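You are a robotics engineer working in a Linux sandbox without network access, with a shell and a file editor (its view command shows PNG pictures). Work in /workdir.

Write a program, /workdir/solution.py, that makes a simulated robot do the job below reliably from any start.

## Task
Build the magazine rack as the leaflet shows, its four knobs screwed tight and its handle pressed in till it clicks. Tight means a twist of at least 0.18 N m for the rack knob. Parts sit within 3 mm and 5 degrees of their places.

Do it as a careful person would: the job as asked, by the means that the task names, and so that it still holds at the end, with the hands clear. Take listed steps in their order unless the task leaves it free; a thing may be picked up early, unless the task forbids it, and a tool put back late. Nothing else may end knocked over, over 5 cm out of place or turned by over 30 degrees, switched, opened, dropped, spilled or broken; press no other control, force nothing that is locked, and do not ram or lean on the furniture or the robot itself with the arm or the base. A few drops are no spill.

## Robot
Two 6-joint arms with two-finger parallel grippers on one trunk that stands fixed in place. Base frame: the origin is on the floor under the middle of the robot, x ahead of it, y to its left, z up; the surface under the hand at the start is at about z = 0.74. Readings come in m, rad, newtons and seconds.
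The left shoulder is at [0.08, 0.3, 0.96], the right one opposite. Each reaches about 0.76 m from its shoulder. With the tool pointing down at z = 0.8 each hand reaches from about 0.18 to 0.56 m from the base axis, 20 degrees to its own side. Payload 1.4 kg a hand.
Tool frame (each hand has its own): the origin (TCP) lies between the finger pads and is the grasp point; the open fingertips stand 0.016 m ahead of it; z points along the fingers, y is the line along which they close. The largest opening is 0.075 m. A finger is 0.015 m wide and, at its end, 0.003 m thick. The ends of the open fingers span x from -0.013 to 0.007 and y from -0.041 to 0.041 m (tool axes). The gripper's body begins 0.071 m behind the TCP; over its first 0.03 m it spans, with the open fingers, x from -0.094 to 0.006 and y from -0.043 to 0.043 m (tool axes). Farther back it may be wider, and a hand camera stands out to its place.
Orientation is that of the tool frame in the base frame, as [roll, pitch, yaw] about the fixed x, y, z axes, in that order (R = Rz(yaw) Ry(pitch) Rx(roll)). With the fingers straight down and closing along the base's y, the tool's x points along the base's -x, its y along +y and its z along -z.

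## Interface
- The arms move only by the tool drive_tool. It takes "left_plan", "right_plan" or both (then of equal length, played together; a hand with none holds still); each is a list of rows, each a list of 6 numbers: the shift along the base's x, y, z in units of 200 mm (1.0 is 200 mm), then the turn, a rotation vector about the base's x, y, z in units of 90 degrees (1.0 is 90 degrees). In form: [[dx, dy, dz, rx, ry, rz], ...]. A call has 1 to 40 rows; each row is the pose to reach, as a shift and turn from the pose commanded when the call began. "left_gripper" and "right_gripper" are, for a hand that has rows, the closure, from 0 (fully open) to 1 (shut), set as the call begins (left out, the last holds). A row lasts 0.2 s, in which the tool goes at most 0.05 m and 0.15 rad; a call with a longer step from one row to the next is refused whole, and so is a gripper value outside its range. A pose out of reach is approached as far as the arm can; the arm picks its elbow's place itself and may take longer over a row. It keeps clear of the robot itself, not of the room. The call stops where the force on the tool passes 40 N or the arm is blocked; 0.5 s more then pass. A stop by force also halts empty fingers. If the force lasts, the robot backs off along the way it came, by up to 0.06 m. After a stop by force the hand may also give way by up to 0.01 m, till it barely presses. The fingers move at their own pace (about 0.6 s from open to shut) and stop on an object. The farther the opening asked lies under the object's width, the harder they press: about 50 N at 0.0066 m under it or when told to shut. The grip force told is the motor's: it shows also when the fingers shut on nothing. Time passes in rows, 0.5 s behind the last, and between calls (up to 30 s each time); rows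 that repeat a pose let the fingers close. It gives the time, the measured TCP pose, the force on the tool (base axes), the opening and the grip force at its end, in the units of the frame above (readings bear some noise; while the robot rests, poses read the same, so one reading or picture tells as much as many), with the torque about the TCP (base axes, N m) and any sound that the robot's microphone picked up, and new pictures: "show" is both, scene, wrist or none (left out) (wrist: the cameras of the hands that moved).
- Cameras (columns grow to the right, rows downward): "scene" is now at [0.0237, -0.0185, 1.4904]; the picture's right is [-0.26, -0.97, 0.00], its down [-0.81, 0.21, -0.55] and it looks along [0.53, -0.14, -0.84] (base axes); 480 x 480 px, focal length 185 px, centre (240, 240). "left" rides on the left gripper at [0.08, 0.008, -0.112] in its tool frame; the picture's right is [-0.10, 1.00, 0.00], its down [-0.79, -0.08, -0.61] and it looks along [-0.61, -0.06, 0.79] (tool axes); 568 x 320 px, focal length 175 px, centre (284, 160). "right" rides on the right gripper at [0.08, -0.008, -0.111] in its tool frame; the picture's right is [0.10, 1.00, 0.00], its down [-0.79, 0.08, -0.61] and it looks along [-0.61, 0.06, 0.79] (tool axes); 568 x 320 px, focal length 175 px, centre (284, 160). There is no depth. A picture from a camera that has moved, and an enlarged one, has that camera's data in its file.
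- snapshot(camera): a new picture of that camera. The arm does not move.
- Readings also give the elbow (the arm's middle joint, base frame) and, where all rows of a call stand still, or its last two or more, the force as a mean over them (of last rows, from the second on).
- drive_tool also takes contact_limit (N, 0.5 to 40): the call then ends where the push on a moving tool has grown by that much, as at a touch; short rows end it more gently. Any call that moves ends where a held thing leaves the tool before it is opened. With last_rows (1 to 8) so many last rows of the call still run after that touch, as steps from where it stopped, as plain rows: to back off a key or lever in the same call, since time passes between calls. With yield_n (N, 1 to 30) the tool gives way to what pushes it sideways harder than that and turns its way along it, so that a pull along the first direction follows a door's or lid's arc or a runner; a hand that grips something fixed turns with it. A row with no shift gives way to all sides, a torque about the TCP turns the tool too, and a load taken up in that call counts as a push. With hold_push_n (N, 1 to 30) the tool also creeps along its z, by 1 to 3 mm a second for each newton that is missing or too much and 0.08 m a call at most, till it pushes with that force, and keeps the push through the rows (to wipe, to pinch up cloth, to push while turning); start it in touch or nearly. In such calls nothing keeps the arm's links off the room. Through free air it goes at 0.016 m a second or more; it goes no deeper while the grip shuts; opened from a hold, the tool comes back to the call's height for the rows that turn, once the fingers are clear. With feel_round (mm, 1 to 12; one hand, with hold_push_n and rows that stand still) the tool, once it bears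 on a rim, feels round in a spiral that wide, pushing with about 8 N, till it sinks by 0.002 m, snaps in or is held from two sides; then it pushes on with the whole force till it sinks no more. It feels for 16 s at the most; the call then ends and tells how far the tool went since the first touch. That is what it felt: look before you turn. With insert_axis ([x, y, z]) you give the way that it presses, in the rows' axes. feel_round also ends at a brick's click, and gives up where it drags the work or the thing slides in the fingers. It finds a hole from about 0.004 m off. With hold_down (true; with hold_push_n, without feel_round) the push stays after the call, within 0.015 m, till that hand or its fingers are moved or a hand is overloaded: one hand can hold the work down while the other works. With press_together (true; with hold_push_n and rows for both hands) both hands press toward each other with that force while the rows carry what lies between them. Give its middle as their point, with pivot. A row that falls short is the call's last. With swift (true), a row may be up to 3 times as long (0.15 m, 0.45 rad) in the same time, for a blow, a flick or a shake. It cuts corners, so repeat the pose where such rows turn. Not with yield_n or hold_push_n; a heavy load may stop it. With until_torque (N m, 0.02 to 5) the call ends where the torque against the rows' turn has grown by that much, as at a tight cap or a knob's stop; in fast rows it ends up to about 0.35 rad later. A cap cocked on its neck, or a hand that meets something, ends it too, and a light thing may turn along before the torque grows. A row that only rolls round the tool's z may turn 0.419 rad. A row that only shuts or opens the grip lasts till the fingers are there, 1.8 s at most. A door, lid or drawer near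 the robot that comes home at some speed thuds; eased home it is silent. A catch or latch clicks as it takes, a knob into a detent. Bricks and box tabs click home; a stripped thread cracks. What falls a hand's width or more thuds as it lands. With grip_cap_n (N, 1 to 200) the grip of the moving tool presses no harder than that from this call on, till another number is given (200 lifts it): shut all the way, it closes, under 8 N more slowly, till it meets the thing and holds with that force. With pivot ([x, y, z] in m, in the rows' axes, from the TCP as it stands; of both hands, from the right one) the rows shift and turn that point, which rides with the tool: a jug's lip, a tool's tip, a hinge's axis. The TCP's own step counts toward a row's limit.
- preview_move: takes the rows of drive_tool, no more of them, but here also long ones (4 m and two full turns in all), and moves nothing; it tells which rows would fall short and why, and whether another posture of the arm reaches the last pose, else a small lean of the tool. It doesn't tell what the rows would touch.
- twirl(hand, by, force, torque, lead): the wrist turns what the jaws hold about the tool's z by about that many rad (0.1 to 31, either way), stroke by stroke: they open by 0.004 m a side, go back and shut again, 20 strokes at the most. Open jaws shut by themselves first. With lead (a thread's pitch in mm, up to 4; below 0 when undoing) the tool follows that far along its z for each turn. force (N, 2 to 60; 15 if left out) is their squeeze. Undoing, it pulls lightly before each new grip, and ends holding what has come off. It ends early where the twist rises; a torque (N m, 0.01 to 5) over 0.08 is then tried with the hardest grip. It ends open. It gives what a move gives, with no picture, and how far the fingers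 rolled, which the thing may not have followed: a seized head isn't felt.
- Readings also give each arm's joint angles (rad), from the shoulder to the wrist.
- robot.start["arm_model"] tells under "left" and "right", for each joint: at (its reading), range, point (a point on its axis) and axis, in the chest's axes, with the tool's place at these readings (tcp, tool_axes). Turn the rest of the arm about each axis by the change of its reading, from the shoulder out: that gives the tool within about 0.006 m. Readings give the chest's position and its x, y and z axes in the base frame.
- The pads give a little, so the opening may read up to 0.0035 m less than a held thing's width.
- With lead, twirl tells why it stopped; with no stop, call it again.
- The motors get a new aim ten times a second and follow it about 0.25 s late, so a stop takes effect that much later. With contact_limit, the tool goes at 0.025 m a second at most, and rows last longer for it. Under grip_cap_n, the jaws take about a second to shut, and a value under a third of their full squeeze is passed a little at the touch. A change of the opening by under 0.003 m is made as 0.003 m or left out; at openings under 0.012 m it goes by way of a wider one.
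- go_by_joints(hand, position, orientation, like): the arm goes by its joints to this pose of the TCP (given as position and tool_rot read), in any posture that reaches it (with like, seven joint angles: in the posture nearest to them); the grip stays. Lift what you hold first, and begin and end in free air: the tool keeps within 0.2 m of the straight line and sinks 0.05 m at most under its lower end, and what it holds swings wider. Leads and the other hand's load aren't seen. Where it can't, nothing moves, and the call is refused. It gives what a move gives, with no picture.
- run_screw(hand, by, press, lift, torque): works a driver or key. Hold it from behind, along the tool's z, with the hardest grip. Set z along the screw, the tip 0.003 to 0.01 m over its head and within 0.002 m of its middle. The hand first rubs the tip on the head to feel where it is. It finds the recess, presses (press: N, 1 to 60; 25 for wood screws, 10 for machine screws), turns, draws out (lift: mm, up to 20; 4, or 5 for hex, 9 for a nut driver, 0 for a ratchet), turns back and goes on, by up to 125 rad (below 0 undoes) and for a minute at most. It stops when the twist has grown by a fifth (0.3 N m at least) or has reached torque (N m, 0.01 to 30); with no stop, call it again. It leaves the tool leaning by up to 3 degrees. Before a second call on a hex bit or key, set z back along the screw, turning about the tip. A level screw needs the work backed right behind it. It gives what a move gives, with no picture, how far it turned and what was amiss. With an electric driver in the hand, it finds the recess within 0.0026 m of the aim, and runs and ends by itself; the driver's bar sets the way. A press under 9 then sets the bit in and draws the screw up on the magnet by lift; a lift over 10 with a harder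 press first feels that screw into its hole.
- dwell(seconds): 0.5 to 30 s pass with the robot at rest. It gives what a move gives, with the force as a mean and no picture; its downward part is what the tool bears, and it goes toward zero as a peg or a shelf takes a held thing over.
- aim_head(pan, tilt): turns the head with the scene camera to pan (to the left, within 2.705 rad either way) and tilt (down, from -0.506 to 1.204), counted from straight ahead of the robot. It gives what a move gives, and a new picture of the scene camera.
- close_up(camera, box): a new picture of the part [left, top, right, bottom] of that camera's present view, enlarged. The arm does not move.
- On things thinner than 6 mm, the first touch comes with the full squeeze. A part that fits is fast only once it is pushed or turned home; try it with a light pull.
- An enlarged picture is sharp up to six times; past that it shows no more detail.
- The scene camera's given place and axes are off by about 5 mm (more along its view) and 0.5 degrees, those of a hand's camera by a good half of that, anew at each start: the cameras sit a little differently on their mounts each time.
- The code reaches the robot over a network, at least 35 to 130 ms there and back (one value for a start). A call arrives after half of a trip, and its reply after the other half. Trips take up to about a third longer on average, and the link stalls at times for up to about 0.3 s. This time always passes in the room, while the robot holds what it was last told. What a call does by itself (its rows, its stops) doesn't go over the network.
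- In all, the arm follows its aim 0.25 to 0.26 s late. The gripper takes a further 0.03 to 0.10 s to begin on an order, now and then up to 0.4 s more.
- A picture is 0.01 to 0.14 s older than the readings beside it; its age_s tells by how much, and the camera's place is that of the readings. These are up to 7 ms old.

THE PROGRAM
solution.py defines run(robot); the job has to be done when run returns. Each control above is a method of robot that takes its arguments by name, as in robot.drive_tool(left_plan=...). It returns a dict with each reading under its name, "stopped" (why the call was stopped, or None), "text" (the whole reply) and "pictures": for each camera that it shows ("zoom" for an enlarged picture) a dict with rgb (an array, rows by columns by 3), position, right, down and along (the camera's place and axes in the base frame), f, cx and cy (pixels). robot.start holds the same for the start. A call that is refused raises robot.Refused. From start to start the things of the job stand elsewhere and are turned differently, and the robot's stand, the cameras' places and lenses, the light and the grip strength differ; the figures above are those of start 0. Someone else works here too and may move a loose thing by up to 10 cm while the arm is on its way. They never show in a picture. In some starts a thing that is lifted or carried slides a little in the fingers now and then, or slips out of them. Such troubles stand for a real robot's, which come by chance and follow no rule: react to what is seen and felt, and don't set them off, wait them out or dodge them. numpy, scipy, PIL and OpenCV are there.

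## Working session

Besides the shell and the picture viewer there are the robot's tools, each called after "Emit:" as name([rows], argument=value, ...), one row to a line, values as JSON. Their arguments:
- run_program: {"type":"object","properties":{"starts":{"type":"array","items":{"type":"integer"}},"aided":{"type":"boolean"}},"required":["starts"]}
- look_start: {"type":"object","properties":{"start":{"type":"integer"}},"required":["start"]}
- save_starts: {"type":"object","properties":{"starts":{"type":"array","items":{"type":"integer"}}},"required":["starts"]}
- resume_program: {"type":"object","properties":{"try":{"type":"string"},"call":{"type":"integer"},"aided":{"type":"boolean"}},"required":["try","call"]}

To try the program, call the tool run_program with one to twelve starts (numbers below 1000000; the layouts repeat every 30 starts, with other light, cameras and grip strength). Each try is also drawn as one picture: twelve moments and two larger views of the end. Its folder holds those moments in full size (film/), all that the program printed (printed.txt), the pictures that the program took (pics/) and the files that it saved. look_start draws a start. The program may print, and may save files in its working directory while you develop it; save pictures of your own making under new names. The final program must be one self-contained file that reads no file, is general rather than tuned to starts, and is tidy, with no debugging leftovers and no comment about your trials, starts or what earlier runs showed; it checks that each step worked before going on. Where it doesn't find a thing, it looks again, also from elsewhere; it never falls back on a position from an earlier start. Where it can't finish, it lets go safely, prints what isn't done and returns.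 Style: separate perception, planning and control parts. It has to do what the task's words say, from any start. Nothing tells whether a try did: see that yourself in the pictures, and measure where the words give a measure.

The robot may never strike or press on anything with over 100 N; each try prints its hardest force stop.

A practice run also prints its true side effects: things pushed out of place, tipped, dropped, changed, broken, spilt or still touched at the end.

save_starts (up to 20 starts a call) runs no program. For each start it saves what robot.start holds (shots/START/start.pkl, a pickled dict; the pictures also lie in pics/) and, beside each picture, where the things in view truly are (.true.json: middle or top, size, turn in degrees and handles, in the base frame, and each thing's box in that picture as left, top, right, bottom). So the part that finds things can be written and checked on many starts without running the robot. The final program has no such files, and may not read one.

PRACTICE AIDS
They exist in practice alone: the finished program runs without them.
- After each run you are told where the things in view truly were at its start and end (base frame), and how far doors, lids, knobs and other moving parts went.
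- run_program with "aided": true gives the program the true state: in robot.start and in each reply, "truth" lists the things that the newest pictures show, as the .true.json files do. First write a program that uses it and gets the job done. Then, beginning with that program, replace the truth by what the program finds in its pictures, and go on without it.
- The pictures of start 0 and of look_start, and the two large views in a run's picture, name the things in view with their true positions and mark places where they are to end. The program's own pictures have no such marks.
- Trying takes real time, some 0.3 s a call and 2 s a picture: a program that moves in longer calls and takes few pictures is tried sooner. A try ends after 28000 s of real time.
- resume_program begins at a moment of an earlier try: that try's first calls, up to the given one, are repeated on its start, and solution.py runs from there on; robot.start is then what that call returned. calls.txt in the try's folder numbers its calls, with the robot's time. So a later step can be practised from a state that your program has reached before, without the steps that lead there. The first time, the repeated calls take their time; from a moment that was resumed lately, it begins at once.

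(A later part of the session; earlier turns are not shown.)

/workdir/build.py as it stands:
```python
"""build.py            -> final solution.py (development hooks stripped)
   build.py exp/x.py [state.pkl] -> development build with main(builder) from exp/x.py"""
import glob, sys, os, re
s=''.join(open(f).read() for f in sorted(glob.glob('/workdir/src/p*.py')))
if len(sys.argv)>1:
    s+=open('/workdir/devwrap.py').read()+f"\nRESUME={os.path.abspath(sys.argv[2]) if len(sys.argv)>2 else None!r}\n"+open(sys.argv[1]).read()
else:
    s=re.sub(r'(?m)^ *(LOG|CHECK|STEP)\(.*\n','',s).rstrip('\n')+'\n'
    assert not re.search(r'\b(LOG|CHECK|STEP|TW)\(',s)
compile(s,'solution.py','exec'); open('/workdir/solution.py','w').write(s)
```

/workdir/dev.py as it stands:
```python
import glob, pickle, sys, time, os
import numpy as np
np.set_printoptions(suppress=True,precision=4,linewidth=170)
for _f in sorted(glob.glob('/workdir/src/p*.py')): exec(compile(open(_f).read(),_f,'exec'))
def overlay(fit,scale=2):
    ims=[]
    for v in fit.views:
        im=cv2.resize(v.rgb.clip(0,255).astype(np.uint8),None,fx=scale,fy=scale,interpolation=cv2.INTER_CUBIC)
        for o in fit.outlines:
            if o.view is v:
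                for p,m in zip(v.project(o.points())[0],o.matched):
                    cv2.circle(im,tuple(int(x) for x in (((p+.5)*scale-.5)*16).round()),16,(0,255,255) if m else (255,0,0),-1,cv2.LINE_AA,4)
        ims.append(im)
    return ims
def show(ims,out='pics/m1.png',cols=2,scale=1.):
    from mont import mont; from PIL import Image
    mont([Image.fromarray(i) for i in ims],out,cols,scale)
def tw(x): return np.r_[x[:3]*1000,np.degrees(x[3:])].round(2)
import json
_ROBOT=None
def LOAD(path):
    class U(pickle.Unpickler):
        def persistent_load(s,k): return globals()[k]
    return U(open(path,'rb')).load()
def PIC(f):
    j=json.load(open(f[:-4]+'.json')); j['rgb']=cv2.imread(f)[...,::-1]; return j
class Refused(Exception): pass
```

```bash
cd /workdir && cat src/p5_control.py && sed -n 295,318p src/p4_plan.py
```

```text
# =============================================================================
# CONTROL
# =============================================================================

FAST, CALM, SLOW, CREEP = 0.036, 0.024, 0.012, 0.004  # metres a row


class Arms:
    """Sends true tool poses to the motors and keeps the hands' models at their readings."""

    ROW_UNITS = np.r_[[0.2] * 3, [np.pi / 2] * 3]
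    MAX_ROWS = 24
    LOST, DRIFT = 6.0, 0.3  # variances of an aim, in those of a reading

    def __init__(self, robot, world, calibrations):
        self.robot, self.world, self.calibrations = robot, world, calibrations
        self.reply = None
        self.clicked = False
        self.note(robot.start)
        self.aims = {hand: self.reading(hand) for hand in world.hands.values()}
        self.doubts = dict.fromkeys(self.aims, self.LOST)

    def note(self, reply):
        """Takes over the readings of a reply."""
        self.reply = reply
        self.clicked |= bool(re.search("heard.*(click|snap)", reply["text"]))
        for side, hand in self.world.hands.items():
            reading = self.reading(hand)
            hand.set(self.calibrations[side].true_pose(reading), reply[side + "_width"])
            hand.misreading = hand.kinematics.joints(reading) - hand.kinematics.joints(hand.tool.pose)

    def _follow_aim(self, hand, twist, pressing):
        """Keeps track of the pose that the motors aim at, which the rows count from and the readings scatter about."""
        aim = displaced(self.aims[hand], twist)
        error = difference(aim, self.reading(hand))
        if self.reply["stopped"] or span(error) > (0.04 if pressing else 6 * MM):
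            gain, self.doubts[hand] = 1.0, self.LOST
        else:
            gain = 0.0 if pressing else self.doubts[hand] / (self.doubts[hand] + 1)
            self.doubts[hand] = (1 - gain) * self.doubts[hand] + self.DRIFT
        self.aims[hand] = displaced(aim, gain * error)

    def reading(self, hand):
        pose = shift(*self.reply[hand.side + "_position"])
        pose[:3, :3] = Rotation.from_euler("xyz", self.reply[hand.side + "_tool_rot"]).as_matrix()
        return pose

    def squeezes(self, hand):
        return self.reply[hand.side + "_gripper_force"] > 5

    def push_felt(self, hand):
        return self.reply[hand.side + "_wrist_force"][2]

    def twist_felt(self, hand):
        """The torque against a clockwise turn about the vertical."""
        return self.reply[hand.side + "_wrist_torque"][2]

    def play(self, twists, openings=None, pressing=False, **options):
        """One call of the motors, with a list of twists for each hand; tells why it stopped early, if it did."""
        for hand, rows in twists.items():
            options[hand.side + "_plan"] = (np.array(rows) / self.ROW_UNITS).tolist()
        for hand, opening in (openings or {}).items():
            options[hand.side + "_gripper"] = float(np.clip(1 - opening / MAX_OPENING, 0, 1))
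        self.note(self.robot.drive_tool(**options))
        for hand, rows in twists.items():
            self._follow_aim(hand, rows[-1], pressing)
        for hand in twists:
            self._check_load(hand)
        return self.reply["stopped"]

    def _check_load(self, hand):
        load = hand.load
        if load is not None and hand.opening < HANDLING[load.shape].width / 2:
            hand.load = None
            self.world.lose(load)
            raise Trouble(f"the {load.name} slipped out of the fingers")

    def drive(self, paths, pace, rests=0, openings=None, **options):
        """Moves hands together through lists of poses of equal length; tells why it stopped early, if it did."""
        tracks = {hand: [self.aims[hand]] + [self.calibrations[hand.side].reading_for(pose) for pose in poses]
                  for hand, poses in paths.items()}
        legs = {hand: np.array([difference(a, b) for a, b in zip(track, track[1:])]) for hand, track in tracks.items()}
        lengths = np.max([span(leg) for leg in legs.values()], 0)
        marks = np.r_[0, np.cumsum(lengths + 1e-9)]
        ticks = np.interp(np.linspace(0, marks[-1], int(marks[-1] / pace) + 2), marks, np.arange(len(marks)))
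        ticks = np.r_[ticks, [ticks[-1]] * rests] * (1 - 1e-9)
        rows = {hand: [displaced(tracks[hand][int(t)], legs[hand][int(t)] * (t % 1)) for t in ticks] for hand in paths}
        for first in range(0, len(ticks) - 1, self.MAX_ROWS):
            stopped = self.play({hand: [difference(poses[first], pose) for pose in poses[first + 1:][:self.MAX_ROWS]]
                                 for hand, poses in rows.items()}, openings, **options)
            if stopped:
                return stopped
        return None

    def move(self, hand, *poses, pace=SLOW, rests=0, opening=None, **options):
        """A move that nothing should stop."""
        stopped = self.drive({hand: poses}, pace, rests, None if opening is None else {hand: opening}, **options)
        if stopped:
            raise Trouble(f"the {hand.side} hand was stopped: {stopped}")

    def travel(self, hand, goal, opening=None):
        """Goes to a pose by a way that is clear of all known things."""
        self.move(hand, *plan_route(self.world, hand, goal), pace=FAST if hand.load is None else CALM, rests=2)
        if opening is not None:
            self.open(hand, opening)

    def settle(self, hand, goal, within=1 * MM, tries=2):
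        """Repeats small moves till the tool is read to be at the goal."""
        for _ in range(tries):
            error = difference(hand.tool.pose, goal)
            if max(norm(error[:3]), 0.1 * norm(error[3:])) < within:
                break
            self.move(hand, goal, rests=1)

    def line_up(self, hand, pose, height):
        """Holds a load over a pose, correcting till its pegs are read to be well within their play."""
        for _ in range(4):
            self.move(hand, holding(hand, pose, height), rests=1)
            if norm(peg_offsets(hand.load, pose)[:, :2]).max() < 0.65 * HANDLING[hand.load.shape].play:
                break

    def feel(self, hand, goal, push):
        """Creeps toward a pose; tells whether something was met on the way."""
        return self.drive({hand: [goal]}, CREEP, pressing=True, contact_limit=push) is not None

    def swing(self, hand, poses, opening, **options):
        """A quick stroke through the poses, one row each, while the fingers go to an opening; tells why it stopped."""
        rows = [difference(self.aims[hand], self.calibrations[hand.side].reading_for(pose)) for pose in poses]
        return self.play({hand: rows[:1] + rows}, {hand: opening}, swift=True, **options)

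    def ease(self, hand):
        """Stops pressing on whatever the hand bears on."""
        self.drive({hand: [hand.tool.pose]}, SLOW, pressing=True)

    def open(self, hand, opening):
        if abs(hand.opening - opening) > 3 * MM:
            self.play({hand: np.zeros((1, 6))}, {hand: opening}, grip_cap_n=200)

    def shut(self, hand, force=200):
        self.play({hand: np.zeros((3, 6))}, {hand: 0.0}, grip_cap_n=force)


    SPINDLE: Handling(
        width=SPINDLE_WIDTH, opening=0.028, rise=0.05, likes=spins(24) + [END_FOR_END @ spin for spin in spins(24)],
        holds=[(4 * abs(tilt - 10 * DEG) + 80 * abs(height - 0.112), tool_pose(UP * height, 0, tilt))
               for tilt in (*TILTS[2:10], *STEEP_TILTS, *-STEEP_TILTS) for height in (0.112, 0.128, 0.088)],
        pegs=[(0, 0, 0)], depth=BASE_SIZE[2] - HOLE_FLOOR, play=2.2 * MM,
        pushes=(-3 * MM, -7 * MM), home=3 * MM),
    RAIL: Handling(
        width=RAIL_SIZE[1], opening=0.04, rise=0.05, likes=spins(2),
        holds=[(3 * tilt + 60 * abs(x), tool_pose((x, 0, 0.019), 0, tilt))
               for tilt in TILTS for x in np.arange(-0.09, 0.1, 0.03)],
        pegs=[(x, 0, 0) for x in (-POST_X, POST_X)], depth=STUD_TOP - POST_TOP, play=1.3 * MM,
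        pushes=(23.5 * MM, -4 * MM, -9 * MM), home=2 * MM),
    KNOB: Handling(
        width=KNOB_SIZE[0] + MM, opening=0.042, rise=0.04, likes=spins(24),
        holds=[(4 * tilt, knob_hold(tilt)) for tilt in TILTS],
        pegs=[(0, 0, 0)], depth=STUD_TOP - RAIL_TOP, play=1.3 * MM,
        pushes=(1.5 * MM,), home=7.3 * MM),
    HANDLE: Handling(
        width=GRIP_WIDTH, opening=0.045, rise=0.06, likes=spins(2),
        holds=[(3 * tilt + 60 * abs(x) + 8 * abs(roll), shift(x, 0, GRIP_HEIGHT) @ turn(x=roll) @ turn(y=np.pi - tilt))
               for tilt in TILTS for x in (0, -0.035) for roll in np.arange(-90, 91, 15) * DEG],
        pegs=[(x, 0, 0) for x in (-LEG_X, LEG_X)], depth=BASE_SIZE[2] - HOLE_FLOOR, play=2.2 * MM,
        pushes=(8 * MM, -3 * MM, -7 * MM), home=4 * MM),
}
```

```bash
cd /workdir && cat exp/risk.py exp/risk2.py exp/dry.py exp/basepl.py; cat py
```

```text
import sys; sys.path.insert(0,'exp'); from dry import *
def odds(W,h,poses):
    out=[]
    for p in poses:
        q=(p@h.load.local)[:3,3]; d=.005+.35*max(q[2]-TABLE_Z,0)
        f=lambda s:.5*np.exp(-1.3*s/d) if s>0 else 1-.5*np.exp(1.3*s/d)
        out.append((f(W.inset(q)),f(distance_beside(q,W.base.pose,BASE_SIZE))))
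    return np.array(out)
old=DArms.travel
def travel(s,h,goal,opening=None):
    if h.load is not None and h.load.shape is KNOB:
        t=time.time(); r=[h.tool.pose]+plan_route(s.world,h,goal); t=time.time()-t; b=s.b
        dt=np.array([span(difference(a,c)) for a,c in zip(r,r[1:])])/CALM*.2
        o=odds(s.world,h,r[1:]); Q=np.array([(p@h.load.local)[:3,3] for p in r])
        b.carries.append((bool(b.preparations),dt.sum(),Q[:,2].max()-TABLE_Z,*(dt@o),t))
        for a,c in zip(Q,Q[1:]):
            k=np.clip((a[2]-TABLE_Z)/.25,0,1); poly(b.im,np.array([a,c]),(int(255*k),int(180*(1-k)),0 if b.preparations else 255))
        return s.move(h,*r[1:])
    s.move(h,goal)
    if opening: s.open(h,opening)
DArms.travel=travel
ims=[];R=[]
for seed in range(int(sys.argv[1]),30,2):
    import dry; dry.FULL=False
    b=Dry(seed); b.moves=b.drops=0; b.carries=[]; b.im=draw(b.world); b.set_handle=lambda seat:(b.world.handle.put(b.world.base.pose@seat,b.world.base),b.fastened.append(b.world.handle))
    dev.print=lambda m:b.note(m); b.build(); poly(b.im,footprint(b.world.base.pose,BASE_SIZE),(130,130,255)); cv2.putText(b.im,str(seed),(5,60),0,.8,(0,0,0),2)
    C=np.array(b.carries); R.append(C)
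    print(seed,' '.join(f"{'P' if c[0] else 'k'}{c[1]:.0f}s/{c[2]*100:.0f}cm/{c[3]:.2f}" for c in C),b.out,flush=True); pickle.dump((b.im[30:],C),open(f'/tmp/risk{seed}.pkl','wb'))
import sys; sys.path.insert(0,'.'); from dev import *
D=[pickle.load(open(f'/tmp/risk{s}.pkl','rb')) for s in range(30)]; C=np.vstack([d[1] for d in D])
for p in (1,0):
    c=C[C[:,0]==p]; print('prep' if p else 'mount',len(c),'time',c[:,1].sum().round(),'top',c[:,2].mean().round(3),'off',c[:,3].sum().round(1),'rack',c[:,4].sum().round(1),'plan s',c[:,5].mean().round(1),c[:,5].max().round(1))
show([d[0] for d in D],'pics/m.png',5,.62)
"""Kinematic dry run of the whole job with perfect sensing: finds planning dead ends."""
import sys; sys.path.insert(0,"exp"); from syn import *
import dev, types
dev.LOG=dev.CHECK=dev.STEP=lambda *a:None; dev.TW=lambda x:0
class R: Refused=dev.Refused
class DArms(Arms):
    def __init__(s,b): s.b,s.world,s.clicked,s.shutd,s.tight=b,b.world,True,{},.05
    def drive(s,paths,pace,rests=0,openings=None,**o):
        s.clicked=True
        for h,p in paths.items():
            if h.margin(p[-1])<-.02: s.b.note(f'<reach {h.margin(p[-1]):.2f}>')
            h.set(p[-1],(openings or {}).get(h,h.opening))
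    def travel(s,h,goal,opening=None):
        r=plan_route(s.world,h,goal); b=s.b
        if h.load is not None and h.load.shape in (KNOB,RAIL) and b.drops and b.r.random()<.12:
            b.drops-=1; h.set(r[b.r.integers(len(r))],0); p=h.load; h.load=None; s.world.lose(p); b.scatter(p,.06,True)
            raise Trouble('slip')
        s.move(h,*r)
        if opening: s.open(h,opening)
    def open(s,h,o): h.set(h.tool.pose,o); s.shutd[h]=False
    def shut(s,h,force=200):
        p=min([p for p in s.world.things() if p.shape in HANDLING],key=lambda p:norm(p.beads()[:,:3]-h.tool.place).min()); s.shutd[h]=True
        h.set(h.tool.pose,POST_WIDTH if force==30 else HANDLING[p.shape].width-MM)
        if force!=30 and not grips(h,p): h.set(h.tool.pose,.019)
    def squeezes(s,h): return s.shutd.get(h)
    def push_felt(s,h): return 30
class DEyes:
    scene=None
    def __init__(s,b): s.b=b
    def look(s,*a,**k): pass
    sight=verify=look
    def locate(s,b): return True
    def survey(s,u):
        for p in s.b.true:
            if p not in s.b.world.missing: s.b.world.lose(p)
    def spot(s,p,c): return [shift(*apply(s.b.true[p],UP*.01))]
    def examine(s,p,site): p.put(s.b.true.pop(p)); s.b.world.missing.remove(p); return True
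    def watch(s,h,p):
        b=s.b
        if p.parent is None and p.shape in (KNOB,RAIL) and b.moves and b.r.random()<.15 and not toppled(p) and h.tool.place[2]>.785:
            b.moves-=1; b.scatter(p,.1,False); raise Trouble('moved')
class Dry(Builder):
    def __init__(s,seed):
        s.r=np.random.default_rng(seed); s.world=make(seed%30) if seed<60 or seed%3 else synth(seed); s.hands=list(s.world.hands.values())
        s.eyes,s.arms=DEyes(s),DArms(s); s.preparations=[("place the base",s.bring_base)]; s.setbacks=(Trouble,); s.fastened=[]; s.checked=False
        s.true={}; s.moves=3; s.drops=1; s.out=''
    def note(s,t): s.out+=' '+t
    def scatter(s,p,d,fall):
        W=s.world; others=[o for o in W.things() if o.parent is None and o is not p]
        while True:
            a=s.r.random()*6.28; q=Body('q',p.shape,on_table(*(p.place[:2]+d*s.r.random()**.5*np.r_[np.cos(a),np.sin(a)]),yaw_of(p.pose)+s.r.normal()*(d*2)))
            if W.inset(edge(q)).min()>.01 and all(gap(q,o)>.008 for o in others) and gap_between(q.beads(),W.leaflet.beads())>.008 and q.place[0]<W.leaflet.place[0]: break
            d*=1.003
        pose=q.pose
        if fall and s.r.random()<.4:
            m=MARKS[p.shape]; pose=q.pose@m.poses()[s.r.integers(1,len(m.attitudes))]; pose=raised(pose,TABLE_Z-apply(pose,p.shape.corners)[:,2].min())
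        s.true[p]=pose; s.note(f'{p.name}{(pose[:2,3]*1000).round().astype(int)}@{lean_of(pose)/DEG:.0f}')
    def lay_anew(s,p):
        super().lay_anew(p); P=p.pose; A=P[:3,:3].T
        ups=np.vstack([A,-A]) if p.shape is RAIL else np.array([A[2],-A[2],unit(UP-A[2]*A[2,2])])
        u=ups[ups[:,2].argmax()]; m=p.middle; P=shift(*m)@turn(*unit(np.cross(u,UP))*np.arccos(min(u[2],1)))@shift(*-m)@P
        s.true[p]=raised(P,TABLE_Z-apply(P,p.shape.corners)[:,2].min()); s.note(f'^{lean_of(P)/DEG:.0f}')
    def set_spindle(s):
        if FULL: return super().set_spindle()
        W=s.world; W.waiting(SPINDLE)[0].put(W.base.pose@W.free_seats(SPINDLE)[0],W.base)
    def run_down(s,h,k,st): s.arms.move(h,k.pose@st[0])
    def tighten(s,h,k,st): s.arms.move(h,k.pose@st[s.r.integers(len(st))]); k.local[2,3]=RAIL_TOP
    def give_up(s):
        s.note('!!GAVE UP'); 
        ids={id(v):k for k,v in vars(dev).items() if isinstance(v,Shape)}
        class P(pickle.Pickler):
            def persistent_id(x,o): return ids.get(id(o))
        P(open(f'/tmp/dry_{seed}.pkl','wb')).dump(s.world)
if __name__=='__main__':
  for seed in (range(int(sys.argv[1]),int(sys.argv[2])) if sys.argv[1]!='=' else map(int,sys.argv[2:])):
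    FULL=seed%6==0
    t=time.time(); b=Dry(seed); dev.print=lambda m:b.note('['+m.replace('Trouble while trying to ','').replace('screw a knob tight','kn').replace('place the base','base')[:-1]+']') if not m.endswith('moved.') else None
    try: b.build()
    except Exception as e: b.note("!!CRASH "+repr(e))
    print(seed,f'{time.time()-t:.0f}s',b.out,flush=True)
def main(b):
    global UNTIL
    UNTIL=lambda b,name: name=='place the base'
    Builder.ATTEMPTS=3
    b.build()
#!/bin/bash
PYTHONPATH=/workdir:$PYTHONPATH OMP_NUM_THREADS=1 OPENBLAS_NUM_THREADS=1 exec python3 "$@"
```

View /workdir/pics/m.png

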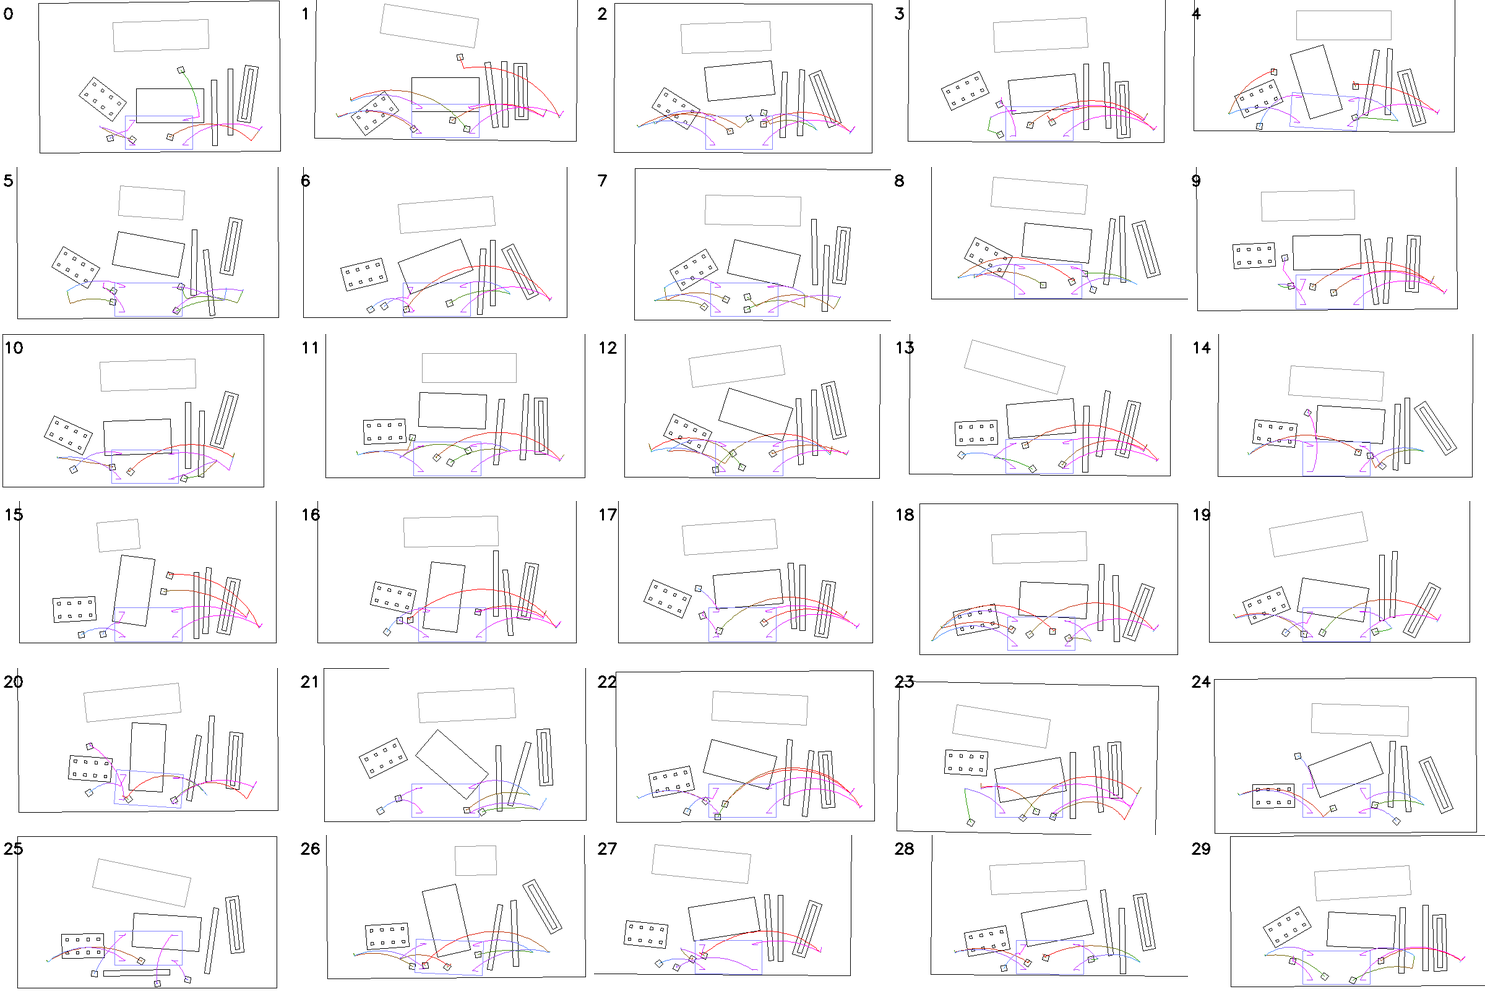

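```bash
cd /workdir && ./py build.py && awk 'length>120' solution.py | wc -l && wc -l solution.py && cp solution.py bak/13/final_solution.py && ./py -c "import solution" && (python3 -m pyflakes solution.py 2>&1 | head)
```

```text
0
2493 solution.py
python3.13: No module named pyflakes
```

```bash
cd /workdir && ls -t runs | head -5 && cmp solution.py bak/13/final_solution.py && echo same && tail -4 solution.py
```

```text
037_start22
037_start20
036_start27
036_start29
036_start23
same


def run(robot):
    Builder(robot).build()
```

Emit:
run_program(starts=[200,202,206,225,226,214,211,219,228,222,217,235], aided=false)

```text
start 200: the program ran to its end; ended at 1360 s after 929 calls; force stops 0; side effects: none; picture: runs/039_start200/film.png
truly, at the start (base frame, m): magazine rack base middle [0.53, 0.005, 0.823], turned 177.0 degrees; spindle middle [0.452, 0.342, 0.817], turned -94.0 degrees; spindle middle [0.449, 0.294, 0.817], turned -94.0 degrees; spindle middle [0.445, 0.246, 0.817], turned -94.0 degrees; spindle middle [0.442, 0.198, 0.817], turned -94.0 degrees; spindle middle [0.512, 0.338, 0.817], turned -94.0 degrees; spindle middle [0.509, 0.29, 0.817], turned -94.0 degrees; spindle middle [0.505, 0.242, 0.817], turned -94.0 degrees; spindle middle [0.502, 0.194, 0.817], turned -94.0 degrees; rack rail middle [0.48, -0.21, 0.75], turned -9.0 degrees; rack rail middle [0.57, -0.285, 0.75], turned -3.0 degrees; rack knob middle [0.581, 0.271, 0.751], turned 104.0 degrees; rack knob middle [0.366, 0.274, 0.751], turned 36.0 degrees; rack knob middle [0.336, 0.092, 0.751], turned -49.0 degrees; rack knob middle [0.333, -0.119, 0.751], turned -64.0 degrees; rack handle middle [0.514, -0.397, 0.861], turned -4.0 degrees
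truly, at the end (base frame, m): magazine rack base middle [0.375, 0.003, 0.823], turned -89.0 degrees; spindle middle [0.318, -0.025, 0.818], turned -104.0 degrees; spindle middle [0.319, -0.079, 0.818], turned -119.0 degrees; spindle middle [0.433, 0.031, 0.818], turned -44.0 degrees; spindle middle [0.434, -0.077, 0.818], turned -90.0 degrees; spindle middle [0.316, 0.083, 0.818], turned 166.0 degrees; spindle middle [0.317, 0.029, 0.818], turned -44.0 degrees; spindle middle [0.432, 0.085, 0.818], turned -119.0 degrees; spindle middle [0.434, -0.023, 0.818], turned -44.0 degrees; rack rail middle [0.433, 0.004, 0.887], turned 91.0 degrees; rack rail middle [0.318, 0.002, 0.887], turned 91.0 degrees; rack knob middle [0.315, 0.137, 0.908], turned 98.0 degrees; rack knob middle [0.431, 0.139, 0.908], turned 15.0 degrees; rack knob middle [0.319, -0.133, 0.908], turned -82.0 degrees; rack knob middle [0.435, -0.131, 0.908], turned 34.0 degrees; rack handle middle [0.375, 0.003, 0.864], turned 91.0 degrees
Trouble while trying to set a rail: the rail is no longer where it was.

start 202: the program ran to its end; ended at 1376 s after 976 calls; force stops 0; side effects: none; picture: runs/039_start202/film.png
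truly, at the start (base frame, m): magazine rack base middle [0.497, 0.011, 0.823], turned -105.0 degrees; spindle middle [0.375, 0.393, 0.817], turned -79.0 degrees; spindle middle [0.384, 0.346, 0.817], turned -79.0 degrees; spindle middle [0.393, 0.299, 0.817], turned -79.0 degrees; spindle middle [0.402, 0.251, 0.817], turned -79.0 degrees; spindle middle [0.434, 0.404, 0.817], turned -79.0 degrees; spindle middle [0.443, 0.357, 0.817], turned -79.0 degrees; spindle middle [0.452, 0.31, 0.817], turned -79.0 degrees; spindle middle [0.461, 0.263, 0.817], turned -79.0 degrees; rack rail middle [0.46, -0.211, 0.75], turned -3.0 degrees; rack rail middle [0.409, -0.303, 0.75], turned 174.0 degrees; rack knob middle [0.279, 0.255, 0.751], turned 157.0 degrees; rack knob middle [0.328, 0.169, 0.751], turned -46.0 degrees; rack knob middle [0.254, 0.114, 0.751], turned -88.0 degrees; rack knob middle [0.314, 0.081, 0.751], turned 76.0 degrees; rack handle middle [0.427, -0.389, 0.861], turned 4.0 degrees
truly, at the end (base frame, m): magazine rack base middle [0.335, 0.001, 0.823], turned -93.0 degrees; spindle middle [0.276, -0.024, 0.818], turned -107.0 degrees; spindle middle [0.394, 0.025, 0.818], turned -48.0 degrees; spindle middle [0.39, -0.083, 0.818], turned -108.0 degrees; spindle middle [0.281, 0.084, 0.818], turned 177.0 degrees; spindle middle [0.279, 0.03, 0.818], turned -47.0 degrees; spindle middle [0.397, 0.079, 0.818], turned -123.0 degrees; spindle middle [0.392, -0.029, 0.818], turned -47.0 degrees; rack rail middle [0.393, -0.003, 0.887], turned 87.0 degrees; rack rail middle [0.278, 0.003, 0.887], turned -93.0 degrees; rack knob middle [0.4, 0.133, 0.908], turned -171.0 degrees; rack knob middle [0.284, 0.138, 0.908], turned -26.0 degrees; rack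 knob middle [0.271, -0.131, 0.908], turned -13.0 degrees; rack knob middle [0.387, -0.137, 0.908], turned 64.0 degrees; rack handle middle [0.335, 0.001, 0.864], turned 87.0 degrees; handle holder middle [0.427, -0.389, 0.763], turned 4.0 degrees
Trouble while trying to place the base: the knob slipped out of the fingers.
Trouble while trying to place the base: the knob slipped out of the fingers.

start 206: the program ran to its end; ended at 1320 s after 965 calls; force stops 0; side effects: none; picture: runs/039_start206/film.png
truly, at the start (base frame, m): magazine rack base middle [0.547, -0.005, 0.823], turned -167.0 degrees; spindle middle [0.44, 0.338, 0.817], turned -86.0 degrees; spindle middle [0.444, 0.29, 0.817], turned -86.0 degrees; spindle middle [0.447, 0.242, 0.817], turned -86.0 degrees; spindle middle [0.45, 0.194, 0.817], turned -86.0 degrees; spindle middle [0.5, 0.342, 0.817], turned -86.0 degrees; spindle middle [0.504, 0.294, 0.817], turned -86.0 degrees; spindle middle [0.507, 0.246, 0.817], turned -86.0 degrees; spindle middle [0.51, 0.198, 0.817], turned -86.0 degrees; rack rail middle [0.47, -0.229, 0.75], turned -9.0 degrees; rack rail middle [0.488, -0.32, 0.75], turned 2.0 degrees; rack knob middle [0.335, 0.152, 0.751], turned 83.0 degrees; rack knob middle [0.333, -0.008, 0.751], turned -37.0 degrees; rack knob middle [0.39, -0.151, 0.751], turned 4.0 degrees; rack knob middle [0.34, 0.093, 0.751], turned 94.0 degrees; rack handle middle [0.611, -0.448, 0.861], turned 30.0 degrees
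truly, at the end (base frame, m): magazine rack base middle [0.379, -0.014, 0.823], turned -91.0 degrees; spindle middle [0.321, -0.04, 0.818], turned -106.0 degrees; spindle middle [0.32, -0.094, 0.818], turned -121.0 degrees; spindle middle [0.437, 0.012, 0.818], turned -46.0 degrees; spindle middle [0.435, -0.096, 0.818], turned -76.0 degrees; spindle middle [0.322, 0.068, 0.818], turned 179.0 degrees; spindle middle [0.322, 0.013, 0.818], turned -46.0 degrees; spindle middle [0.438, 0.066, 0.818], turned -121.0 degrees; spindle middle [0.437, -0.042, 0.818], turned -46.0 degrees; rack rail middle [0.322, -0.014, 0.887], turned 89.0 degrees; rack rail middle [0.437, -0.015, 0.887], turned 89.0 degrees; rack knob middle [0.323, 0.122, 0.908], turned 119.0 degrees; rack knob middle [0.319, -0.148, 0.908], turned -30.0 degrees; rack knob middle [0.435, -0.15, 0.908], turned 146.0 degrees; rack knob middle [0.439, 0.12, 0.908], turned -22.0 degrees; rack handle middle [0.379, -0.014, 0.864], turned 89.0 degrees

start 225: the program ran to its end; ended at 1195 s after 888 calls; force stops 0; side effects: none; picture: runs/039_start225/film.png
truly, at the start (base frame, m): magazine rack base middle [0.529, 0.069, 0.823], turned 172.0 degrees; spindle middle [0.408, 0.41, 0.817], turned -87.0 degrees; spindle middle [0.411, 0.362, 0.817], turned -87.0 degrees; spindle middle [0.414, 0.315, 0.817], turned -87.0 degrees; spindle middle [0.416, 0.267, 0.817], turned -87.0 degrees; spindle middle [0.468, 0.414, 0.817], turned -87.0 degrees; spindle middle [0.471, 0.366, 0.817], turned -87.0 degrees; spindle middle [0.473, 0.318, 0.817], turned -87.0 degrees; spindle middle [0.476, 0.27, 0.817], turned -87.0 degrees; rack rail middle [0.46, -0.221, 0.75], turned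 0.0 degrees; rack rail middle [0.482, -0.271, 0.75], turned -3.0 degrees; rack knob middle [0.325, 0.31, 0.751], turned 95.0 degrees; rack knob middle [0.327, 0.211, 0.751], turned 5.0 degrees; rack knob middle [0.523, -0.07, 0.751], turned 174.0 degrees; rack knob middle [0.598, -0.098, 0.751], turned -20.0 degrees; rack handle middle [0.457, -0.37, 0.862], turned -11.0 degrees
truly, at the end (base frame, m): magazine rack base middle [0.381, -0.001, 0.823], turned 87.0 degrees; spindle middle [0.322, -0.025, 0.818], turned -108.0 degrees; spindle middle [0.319, -0.079, 0.818], turned -108.0 degrees; spindle middle [0.44, 0.022, 0.818], turned -48.0 degrees; spindle middle [0.434, -0.085, 0.818], turned -78.0 degrees; spindle middle [0.328, 0.083, 0.818], turned 161.0 degrees; spindle middle [0.325, 0.029, 0.818], turned -48.0 degrees; spindle middle [0.444, 0.076, 0.818], turned -123.0 degrees; spindle middle [0.438, -0.031, 0.818], turned -48.0 degrees; rack rail middle [0.439, -0.004, 0.887], turned 87.0 degrees; rack rail middle [0.323, 0.001, 0.887], turned 87.0 degrees; rack knob middle [0.331, 0.137, 0.908], turned 85.0 degrees; rack knob middle [0.446, 0.13, 0.908], turned -51.0 degrees; rack knob middle [0.432, -0.139, 0.908], turned -28.0 degrees; rack knob middle [0.316, -0.133, 0.908], turned 46.0 degrees; rack handle middle [0.381, -0.001, 0.864], turned 87.0 degrees

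start 226: the program ran to its end; ended at 1215 s after 900 calls; force stops 0; side effects: none; picture: runs/039_start226/film.png
truly, at the start (base frame, m): magazine rack base middle [0.499, 0.007, 0.823], turned 173.0 degrees; spindle middle [0.482, 0.318, 0.817], turned -102.0 degrees; spindle middle [0.472, 0.271, 0.817], turned -102.0 degrees; spindle middle [0.463, 0.224, 0.817], turned -102.0 degrees; spindle middle [0.453, 0.177, 0.817], turned -102.0 degrees; spindle middle [0.541, 0.306, 0.817], turned -102.0 degrees; spindle middle [0.531, 0.259, 0.817], turned -102.0 degrees; spindle middle [0.521, 0.212, 0.817], turned -102.0 degrees; spindle middle [0.511, 0.165, 0.817], turned -102.0 degrees; rack rail middle [0.561, -0.232, 0.75], turned 0.0 degrees; rack rail middle [0.473, -0.289, 0.75], turned 5.0 degrees; rack knob middle [0.338, 0.27, 0.751], turned -129.0 degrees; rack knob middle [0.39, 0.212, 0.751], turned 90.0 degrees; rack knob middle [0.43, -0.151, 0.751], turned 173.0 degrees; rack knob middle [0.393, 0.163, 0.751], turned -86.0 degrees; rack handle middle [0.525, -0.38, 0.861], turned -9.0 degrees
truly, at the end (base frame, m): magazine rack base middle [0.371, -0.024, 0.823], turned 91.0 degrees; spindle middle [0.314, -0.051, 0.818], turned -104.0 degrees; spindle middle [0.314, -0.105, 0.818], turned -104.0 degrees; spindle middle [0.429, 0.004, 0.818], turned -44.0 degrees; spindle middle [0.43, -0.05, 0.818], turned -59.0 degrees; spindle middle [0.313, 0.056, 0.818], turned 166.0 degrees; spindle middle [0.313, 0.003, 0.818], turned -59.0 degrees; spindle middle [0.428, 0.058, 0.818], turned -119.0 degrees; spindle middle [0.43, -0.104, 0.818], turned -164.0 degrees; rack rail middle [0.429, -0.023, 0.887], turned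 91.0 degrees; rack rail middle [0.314, -0.024, 0.887], turned 91.0 degrees; rack knob middle [0.428, 0.112, 0.908], turned -136.0 degrees; rack knob middle [0.312, 0.111, 0.908], turned 84.0 degrees; rack knob middle [0.431, -0.158, 0.908], turned -113.0 degrees; rack knob middle [0.315, -0.159, 0.908], turned -1.0 degrees; rack handle middle [0.371, -0.024, 0.864], turned 91.0 degrees

start 214: the program ran to its end; ended at 1301 s after 922 calls; force stops 0; side effects: none; picture: runs/039_start214/film.png
truly, at the start (base frame, m): magazine rack base middle [0.564, 0.092, 0.823], turned 17.0 degrees; spindle middle [0.431, 0.412, 0.817], turned -67.0 degrees; spindle middle [0.45, 0.368, 0.817], turned -67.0 degrees; spindle middle [0.469, 0.324, 0.817], turned -67.0 degrees; spindle middle [0.488, 0.28, 0.817], turned -67.0 degrees; spindle middle [0.486, 0.436, 0.817], turned -67.0 degrees; spindle middle [0.505, 0.392, 0.817], turned -67.0 degrees; spindle middle [0.524, 0.348, 0.817], turned -67.0 degrees; spindle middle [0.543, 0.304, 0.817], turned -67.0 degrees; rack rail middle [0.561, -0.159, 0.75], turned -10.0 degrees; rack rail middle [0.565, -0.242, 0.75], turned -2.0 degrees; rack knob middle [0.61, 0.289, 0.751], turned -93.0 degrees; rack knob middle [0.359, 0.356, 0.751], turned 88.0 degrees; rack knob middle [0.542, -0.088, 0.751], turned -89.0 degrees; rack knob middle [0.4, -0.086, 0.751], turned -68.0 degrees; rack handle middle [0.492, -0.345, 0.862], turned 16.0 degrees
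truly, at the end (base frame, m): magazine rack base middle [0.416, 0.056, 0.823], turned 90.0 degrees; spindle middle [0.358, 0.028, 0.818], turned -105.0 degrees; spindle middle [0.358, -0.026, 0.818], turned -104.0 degrees; spindle middle [0.473, 0.083, 0.818], turned -45.0 degrees; spindle middle [0.474, -0.025, 0.818], turned -75.0 degrees; spindle middle [0.357, 0.136, 0.818], turned 180.0 degrees; spindle middle [0.358, 0.082, 0.818], turned -45.0 degrees; spindle middle [0.473, 0.137, 0.818], turned -120.0 degrees; spindle middle [0.473, 0.029, 0.818], turned -44.0 degrees; rack rail middle [0.358, 0.056, 0.887], turned 90.0 degrees; rack rail middle [0.473, 0.056, 0.887], turned 90.0 degrees; rack knob middle [0.357, 0.19, 0.908], turned -100.0 degrees; rack knob middle [0.473, 0.191, 0.908], turned 84.0 degrees; rack knob middle [0.358, -0.08, 0.908], turned -141.0 degrees; rack knob middle [0.474, -0.079, 0.908], turned 61.0 degrees; rack handle middle [0.416, 0.056, 0.864], turned 90.0 degrees

start 211: the program ran to its end; ended at 1352 s after 927 calls; force stops 0; side effects: none; picture: runs/039_start211/film.png
truly, at the start (base frame, m): magazine rack base middle [0.505, 0.0, 0.823], turned -90.0 degrees; spindle middle [0.352, 0.365, 0.817], turned -53.0 degrees; spindle middle [0.381, 0.327, 0.817], turned -53.0 degrees; spindle middle [0.41, 0.288, 0.817], turned -53.0 degrees; spindle middle [0.439, 0.25, 0.817], turned -53.0 degrees; spindle middle [0.399, 0.401, 0.817], turned -53.0 degrees; spindle middle [0.428, 0.363, 0.817], turned -53.0 degrees; spindle middle [0.457, 0.325, 0.817], turned -53.0 degrees; spindle middle [0.486, 0.287, 0.817], turned -53.0 degrees; rack rail middle [0.504, -0.213, 0.75], turned 7.0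 degrees; rack rail middle [0.507, -0.274, 0.75], turned 1.0 degrees; rack knob middle [0.347, 0.147, 0.751], turned -140.0 degrees; rack knob middle [0.386, -0.032, 0.751], turned 174.0 degrees; rack knob middle [0.347, -0.099, 0.751], turned 83.0 degrees; rack knob middle [0.679, -0.066, 0.751], turned 96.0 degrees; rack handle middle [0.52, -0.348, 0.861], turned 1.0 degrees
truly, at the end (base frame, m): magazine rack base middle [0.383, -0.005, 0.823], turned -93.0 degrees; spindle middle [0.323, -0.029, 0.818], turned -93.0 degrees; spindle middle [0.32, -0.083, 0.818], turned -123.0 degrees; spindle middle [0.439, -0.036, 0.818], turned -48.0 degrees; spindle middle [0.436, -0.089, 0.818], turned -79.0 degrees; spindle middle [0.329, 0.078, 0.818], turned -169.0 degrees; spindle middle [0.326, 0.025, 0.818], turned -48.0 degrees; spindle middle [0.445, 0.072, 0.818], turned -123.0 degrees; spindle middle [0.442, 0.019, 0.818], turned -48.0 degrees; rack rail middle [0.441, -0.009, 0.887], turned 87.0 degrees; rack rail middle [0.325, -0.003, 0.887], turned 87.0 degrees; rack knob middle [0.332, 0.133, 0.908], turned -78.0 degrees; rack knob middle [0.433, -0.143, 0.908], turned -121.0 degrees; rack knob middle [0.448, 0.126, 0.908], turned 108.0 degrees; rack knob middle [0.317, -0.137, 0.908], turned -166.0 degrees; rack handle middle [0.383, -0.005, 0.864], turned 87.0 degrees

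start 219: the program ran to its end; ended at 1329 s after 919 calls; force stops 0; side effects: none; picture: runs/039_start219/film.png
truly, at the start (base frame, m): magazine rack base middle [0.549, 0.044, 0.823], turned -89.0 degrees; spindle middle [0.499, 0.45, 0.817], turned -87.0 degrees; spindle middle [0.502, 0.402, 0.817], turned -87.0 degrees; spindle middle [0.505, 0.354, 0.817], turned -87.0 degrees; spindle middle [0.508, 0.306, 0.817], turned -87.0 degrees; spindle middle [0.559, 0.454, 0.817], turned -87.0 degrees; spindle middle [0.562, 0.406, 0.817], turned -87.0 degrees; spindle middle [0.565, 0.358, 0.817], turned -87.0 degrees; spindle middle [0.567, 0.31, 0.817], turned -87.0 degrees; rack rail middle [0.459, -0.164, 0.75], turned 8.0 degrees; rack rail middle [0.464, -0.237, 0.75], turned -4.0 degrees; rack knob middle [0.394, 0.21, 0.751], turned -84.0 degrees; rack knob middle [0.523, 0.239, 0.751], turned 100.0 degrees; rack knob middle [0.388, 0.11, 0.751], turned 168.0 degrees; rack knob middle [0.362, 0.013, 0.751], turned -87.0 degrees; rack handle middle [0.496, -0.352, 0.861], turned -2.0 degrees
truly, at the end (base frame, m): magazine rack base middle [0.385, 0.039, 0.823], turned -91.0 degrees; spindle middle [0.445, 0.119, 0.818], turned 164.0 degrees; spindle middle [0.443, 0.065, 0.818], turned -46.0 degrees; spindle middle [0.442, 0.011, 0.818], turned -46.0 degrees; spindle middle [0.441, -0.043, 0.818], turned -106.0 degrees; spindle middle [0.329, 0.121, 0.818], turned 179.0 degrees; spindle middle [0.328, 0.067, 0.818], turned -121.0 degrees; spindle middle [0.327, 0.013, 0.818], turned -166.0 degrees; spindle middle [0.326, -0.041, 0.818], turned -166.0 degrees; rack rail middle [0.328, 0.04, 0.887], turned 89.0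 degrees; rack rail middle [0.442, 0.039, 0.887], turned 89.0 degrees; rack knob middle [0.446, 0.173, 0.908], turned -168.0 degrees; rack knob middle [0.33, 0.175, 0.908], turned 165.0 degrees; rack knob middle [0.441, -0.097, 0.908], turned 87.0 degrees; rack knob middle [0.325, -0.095, 0.908], turned -52.0 degrees; rack handle middle [0.385, 0.039, 0.864], turned 89.0 degrees

start 228: the program ran to its end; ended at 1333 s after 960 calls; force stops 0; side effects: none; picture: runs/039_start228/film.png
truly, at the start (base frame, m): magazine rack base middle [0.485, -0.064, 0.823], turned -93.0 degrees; spindle middle [0.35, 0.357, 0.817], turned -79.0 degrees; spindle middle [0.359, 0.31, 0.817], turned -79.0 degrees; spindle middle [0.368, 0.263, 0.817], turned -79.0 degrees; spindle middle [0.378, 0.216, 0.817], turned -79.0 degrees; spindle middle [0.408, 0.369, 0.817], turned -79.0 degrees; spindle middle [0.418, 0.322, 0.817], turned -79.0 degrees; spindle middle [0.427, 0.275, 0.817], turned -79.0 degrees; spindle middle [0.437, 0.228, 0.817], turned -79.0 degrees; rack rail middle [0.497, -0.284, 0.75], turned -1.0 degrees; rack rail middle [0.446, -0.354, 0.75], turned 1.0 degrees; rack knob middle [0.348, 0.129, 0.751], turned -123.0 degrees; rack knob middle [0.326, 0.045, 0.751], turned -54.0 degrees; rack knob middle [0.339, -0.06, 0.751], turned -90.0 degrees; rack knob middle [0.309, -0.134, 0.751], turned -59.0 degrees; rack handle middle [0.429, -0.457, 0.861], turned -20.0 degrees
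truly, at the end (base frame, m): magazine rack base middle [0.324, -0.01, 0.823], turned -92.0 degrees; spindle middle [0.265, -0.035, 0.818], turned -107.0 degrees; spindle middle [0.263, -0.089, 0.818], turned -107.0 degrees; spindle middle [0.382, 0.015, 0.818], turned -47.0 degrees; spindle middle [0.379, -0.093, 0.818], turned -92.0 degrees; spindle middle [0.269, 0.073, 0.818], turned 178.0 degrees; spindle middle [0.267, 0.019, 0.818], turned -47.0 degrees; spindle middle [0.384, 0.069, 0.818], turned -121.0 degrees; spindle middle [0.381, -0.039, 0.818], turned -47.0 degrees; rack rail middle [0.382, -0.012, 0.887], turned 88.0 degrees; rack rail middle [0.266, -0.008, 0.887], turned 88.0 degrees; rack knob middle [0.27, 0.127, 0.908], turned -105.0 degrees; rack knob middle [0.386, 0.123, 0.908], turned -20.0 degrees; rack knob middle [0.377, -0.147, 0.908], turned -72.0 degrees; rack knob middle [0.261, -0.143, 0.908], turned 11.0 degrees; rack handle middle [0.324, -0.01, 0.864], turned 88.0 degrees
Trouble while trying to place the base: the knob slipped out of the fingers.
Trouble while trying to set a rail: the rail is no longer where it was.

start 222: the program ran to its end; ended at 1413 s after 1039 calls; force stops 0; side effects: none; picture: runs/039_start222/film.png
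truly, at the start (base frame, m): magazine rack base middle [0.571, -0.061, 0.823], turned -108.0 degrees; spindle middle [0.484, 0.331, 0.817], turned -115.0 degrees; spindle middle [0.464, 0.287, 0.817], turned -115.0 degrees; spindle middle [0.444, 0.244, 0.817], turned -115.0 degrees; spindle middle [0.424, 0.2, 0.817], turned -115.0 degrees; spindle middle [0.539, 0.306, 0.817], turned -115.0 degrees; spindle middle [0.519, 0.262, 0.817], turned -115.0 degrees; spindle middle [0.499, 0.219, 0.817], turned -115.0 degrees; spindle middle [0.479, 0.175, 0.817], turned -115.0 degrees; rack rail middle [0.492, -0.264, 0.75], turned 2.0 degrees; rack rail middle [0.533, -0.333, 0.75], turned 1.0 degrees; rack knob middle [0.392, 0.044, 0.751], turned -57.0 degrees; rack knob middle [0.327, 0.002, 0.751], turned 68.0 degrees; rack knob middle [0.316, 0.125, 0.751], turned -82.0 degrees; rack knob middle [0.39, -0.139, 0.751], turned -54.0 degrees; rack handle middle [0.59, -0.421, 0.861], turned 12.0 degrees
truly, at the end (base frame, m): magazine rack base middle [0.376, -0.031, 0.823], turned -90.0 degrees; spindle middle [0.319, -0.058, 0.818], turned -120.0 degrees; spindle middle [0.319, -0.112, 0.818], turned -105.0 degrees; spindle middle [0.434, -0.004, 0.818], turned -45.0 degrees; spindle middle [0.434, -0.057, 0.818], turned -165.0 degrees; spindle middle [0.318, 0.05, 0.818], turned 150.0 degrees; spindle middle [0.318, -0.004, 0.818], turned -60.0 degrees; spindle middle [0.434, 0.05, 0.818], turned -120.0 degrees; spindle middle [0.435, -0.111, 0.818], turned -163.0 degrees; rack rail middle [0.434, -0.03, 0.887], turned 90.0 degrees; rack rail middle [0.319, -0.032, 0.887], turned 90.0 degrees; rack knob middle [0.434, 0.104, 0.908], turned 54.0 degrees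; rack knob middle [0.319, -0.166, 0.908], turned 121.0 degrees; rack knob middle [0.318, 0.104, 0.908], turned 9.0 degrees; rack knob middle [0.435, -0.166, 0.908], turned -51.0 degrees; rack handle middle [0.376, -0.031, 0.864], turned 90.0 degrees
Trouble while trying to place the base: the knob slipped out of the fingers.
Trouble while trying to turn a knob up: the knob slipped out of the fingers.

start 217: the program ran to its end; ended at 1258 s after 918 calls; force stops 0; side effects: none; picture: runs/039_start217/film.png
truly, at the start (base frame, m): magazine rack base middle [0.495, -0.099, 0.823], turned -103.0 degrees; spindle middle [0.405, 0.272, 0.817], turned -59.0 degrees; spindle middle [0.43, 0.231, 0.817], turned -59.0 degrees; spindle middle [0.454, 0.189, 0.817], turned -59.0 degrees; spindle middle [0.479, 0.148, 0.817], turned -59.0 degrees; spindle middle [0.457, 0.303, 0.817], turned -59.0 degrees; spindle middle [0.481, 0.261, 0.817], turned -59.0 degrees; spindle middle [0.506, 0.22, 0.817], turned -59.0 degrees; spindle middle [0.53, 0.179, 0.817], turned -59.0 degrees; rack rail middle [0.55, -0.333, 0.75], turned 1.0 degrees; rack rail middle [0.428, -0.385, 0.75], turned -2.0 degrees; rack knob middle [0.33, 0.076, 0.751], turned -119.0 degrees; rack knob middle [0.297, 0.176, 0.751], turned 47.0 degrees; rack knob middle [0.284, -0.021, 0.751], turned 93.0 degrees; rack knob middle [0.342, -0.023, 0.751], turned -79.0 degrees; rack handle middle [0.534, -0.458, 0.861], turned -5.0 degrees
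truly, at the end (base frame, m): magazine rack base middle [0.349, -0.028, 0.823], turned -92.0 degrees; spindle middle [0.29, -0.053, 0.818], turned -47.0 degrees; spindle middle [0.408, -0.003, 0.818], turned -47.0 degrees; spindle middle [0.406, -0.057, 0.818], turned -48.0 degrees; spindle middle [0.403, -0.111, 0.818], turned -77.0 degrees; spindle middle [0.295, 0.055, 0.818], turned -152.0 degrees; spindle middle [0.292, 0.001, 0.818], turned -47.0 degrees; spindle middle [0.41, 0.051, 0.818], turned -123.0 degrees; rack rail middle [0.407, -0.03, 0.887], turned 87.0 degrees; rack rail middle [0.292, -0.025, 0.887], turned 88.0 degrees; rack knob middle [0.285, -0.161, 0.908], turned -83.0 degrees; rack knob middle [0.297, 0.109, 0.908], turned -22.0 degrees; rack knob middle [0.401, -0.165, 0.908], turned 82.0 degrees; rack knob middle [0.413, 0.104, 0.908], turned -83.0 degrees; rack handle middle [0.349, -0.028, 0.864], turned 88.0 degrees; handle holder middle [0.534, -0.458, 0.763], turned -5.0 degrees

start 235: the program ran to its end; ended at 1238 s after 909 calls; force stops 0; side effects: none; picture: runs/039_start235/film.png
truly, at the start (base frame, m): magazine rack base middle [0.494, -0.083, 0.823], turned -94.0 degrees; spindle middle [0.399, 0.374, 0.817], turned -89.0 degrees; spindle middle [0.399, 0.326, 0.817], turned -89.0 degrees; spindle middle [0.4, 0.278, 0.817], turned -89.0 degrees; spindle middle [0.401, 0.23, 0.817], turned -89.0 degrees; spindle middle [0.458, 0.376, 0.817], turned -89.0 degrees; spindle middle [0.459, 0.328, 0.817], turned -89.0 degrees; spindle middle [0.46, 0.28, 0.817], turned -89.0 degrees; spindle middle [0.461, 0.232, 0.817], turned -89.0 degrees; rack rail middle [0.306, 0.054, 0.75], turned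 91.0 degrees; rack rail middle [0.454, -0.292, 0.75], turned -8.0 degrees; rack knob middle [0.36, 0.034, 0.751], turned 145.0 degrees; rack knob middle [0.256, -0.041, 0.751], turned -80.0 degrees; rack knob middle [0.301, 0.249, 0.751], turned 176.0 degrees; rack knob middle [0.274, -0.181, 0.751], turned 171.0 degrees; rack handle middle [0.528, -0.399, 0.861], turned 6.0 degrees
truly, at the end (base frame, m): magazine rack base middle [0.421, 0.0, 0.823], turned -90.0 degrees; spindle middle [0.363, -0.027, 0.818], turned -105.0 degrees; spindle middle [0.363, -0.081, 0.818], turned -105.0 degrees; spindle middle [0.479, 0.027, 0.818], turned -45.0 degrees; spindle middle [0.479, -0.027, 0.818], turned -45.0 degrees; spindle middle [0.363, 0.081, 0.818], turned 165.0 degrees; spindle middle [0.363, 0.027, 0.818], turned -45.0 degrees; spindle middle [0.479, 0.081, 0.818], turned -121.0 degrees; spindle middle [0.479, -0.081, 0.818], turned -165.0 degrees; rack rail middle [0.363, 0.0, 0.887], turned 90.0 degrees; rack rail middle [0.479, 0.001, 0.887], turned 90.0 degrees; rack knob middle [0.363, 0.135, 0.908], turned -139.0 degrees; rack knob middle [0.362, -0.135, 0.908], turned -72.0 degrees; rack knob middle [0.479, 0.135, 0.908], turned -144.0 degrees; rack knob middle [0.478, -0.135, 0.908], turned 149.0 degrees; rack handle middle [0.421, 0.0, 0.864], turned 90.0 degrees
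Trouble while trying to place the base: the knob slipped out of the fingers.
```

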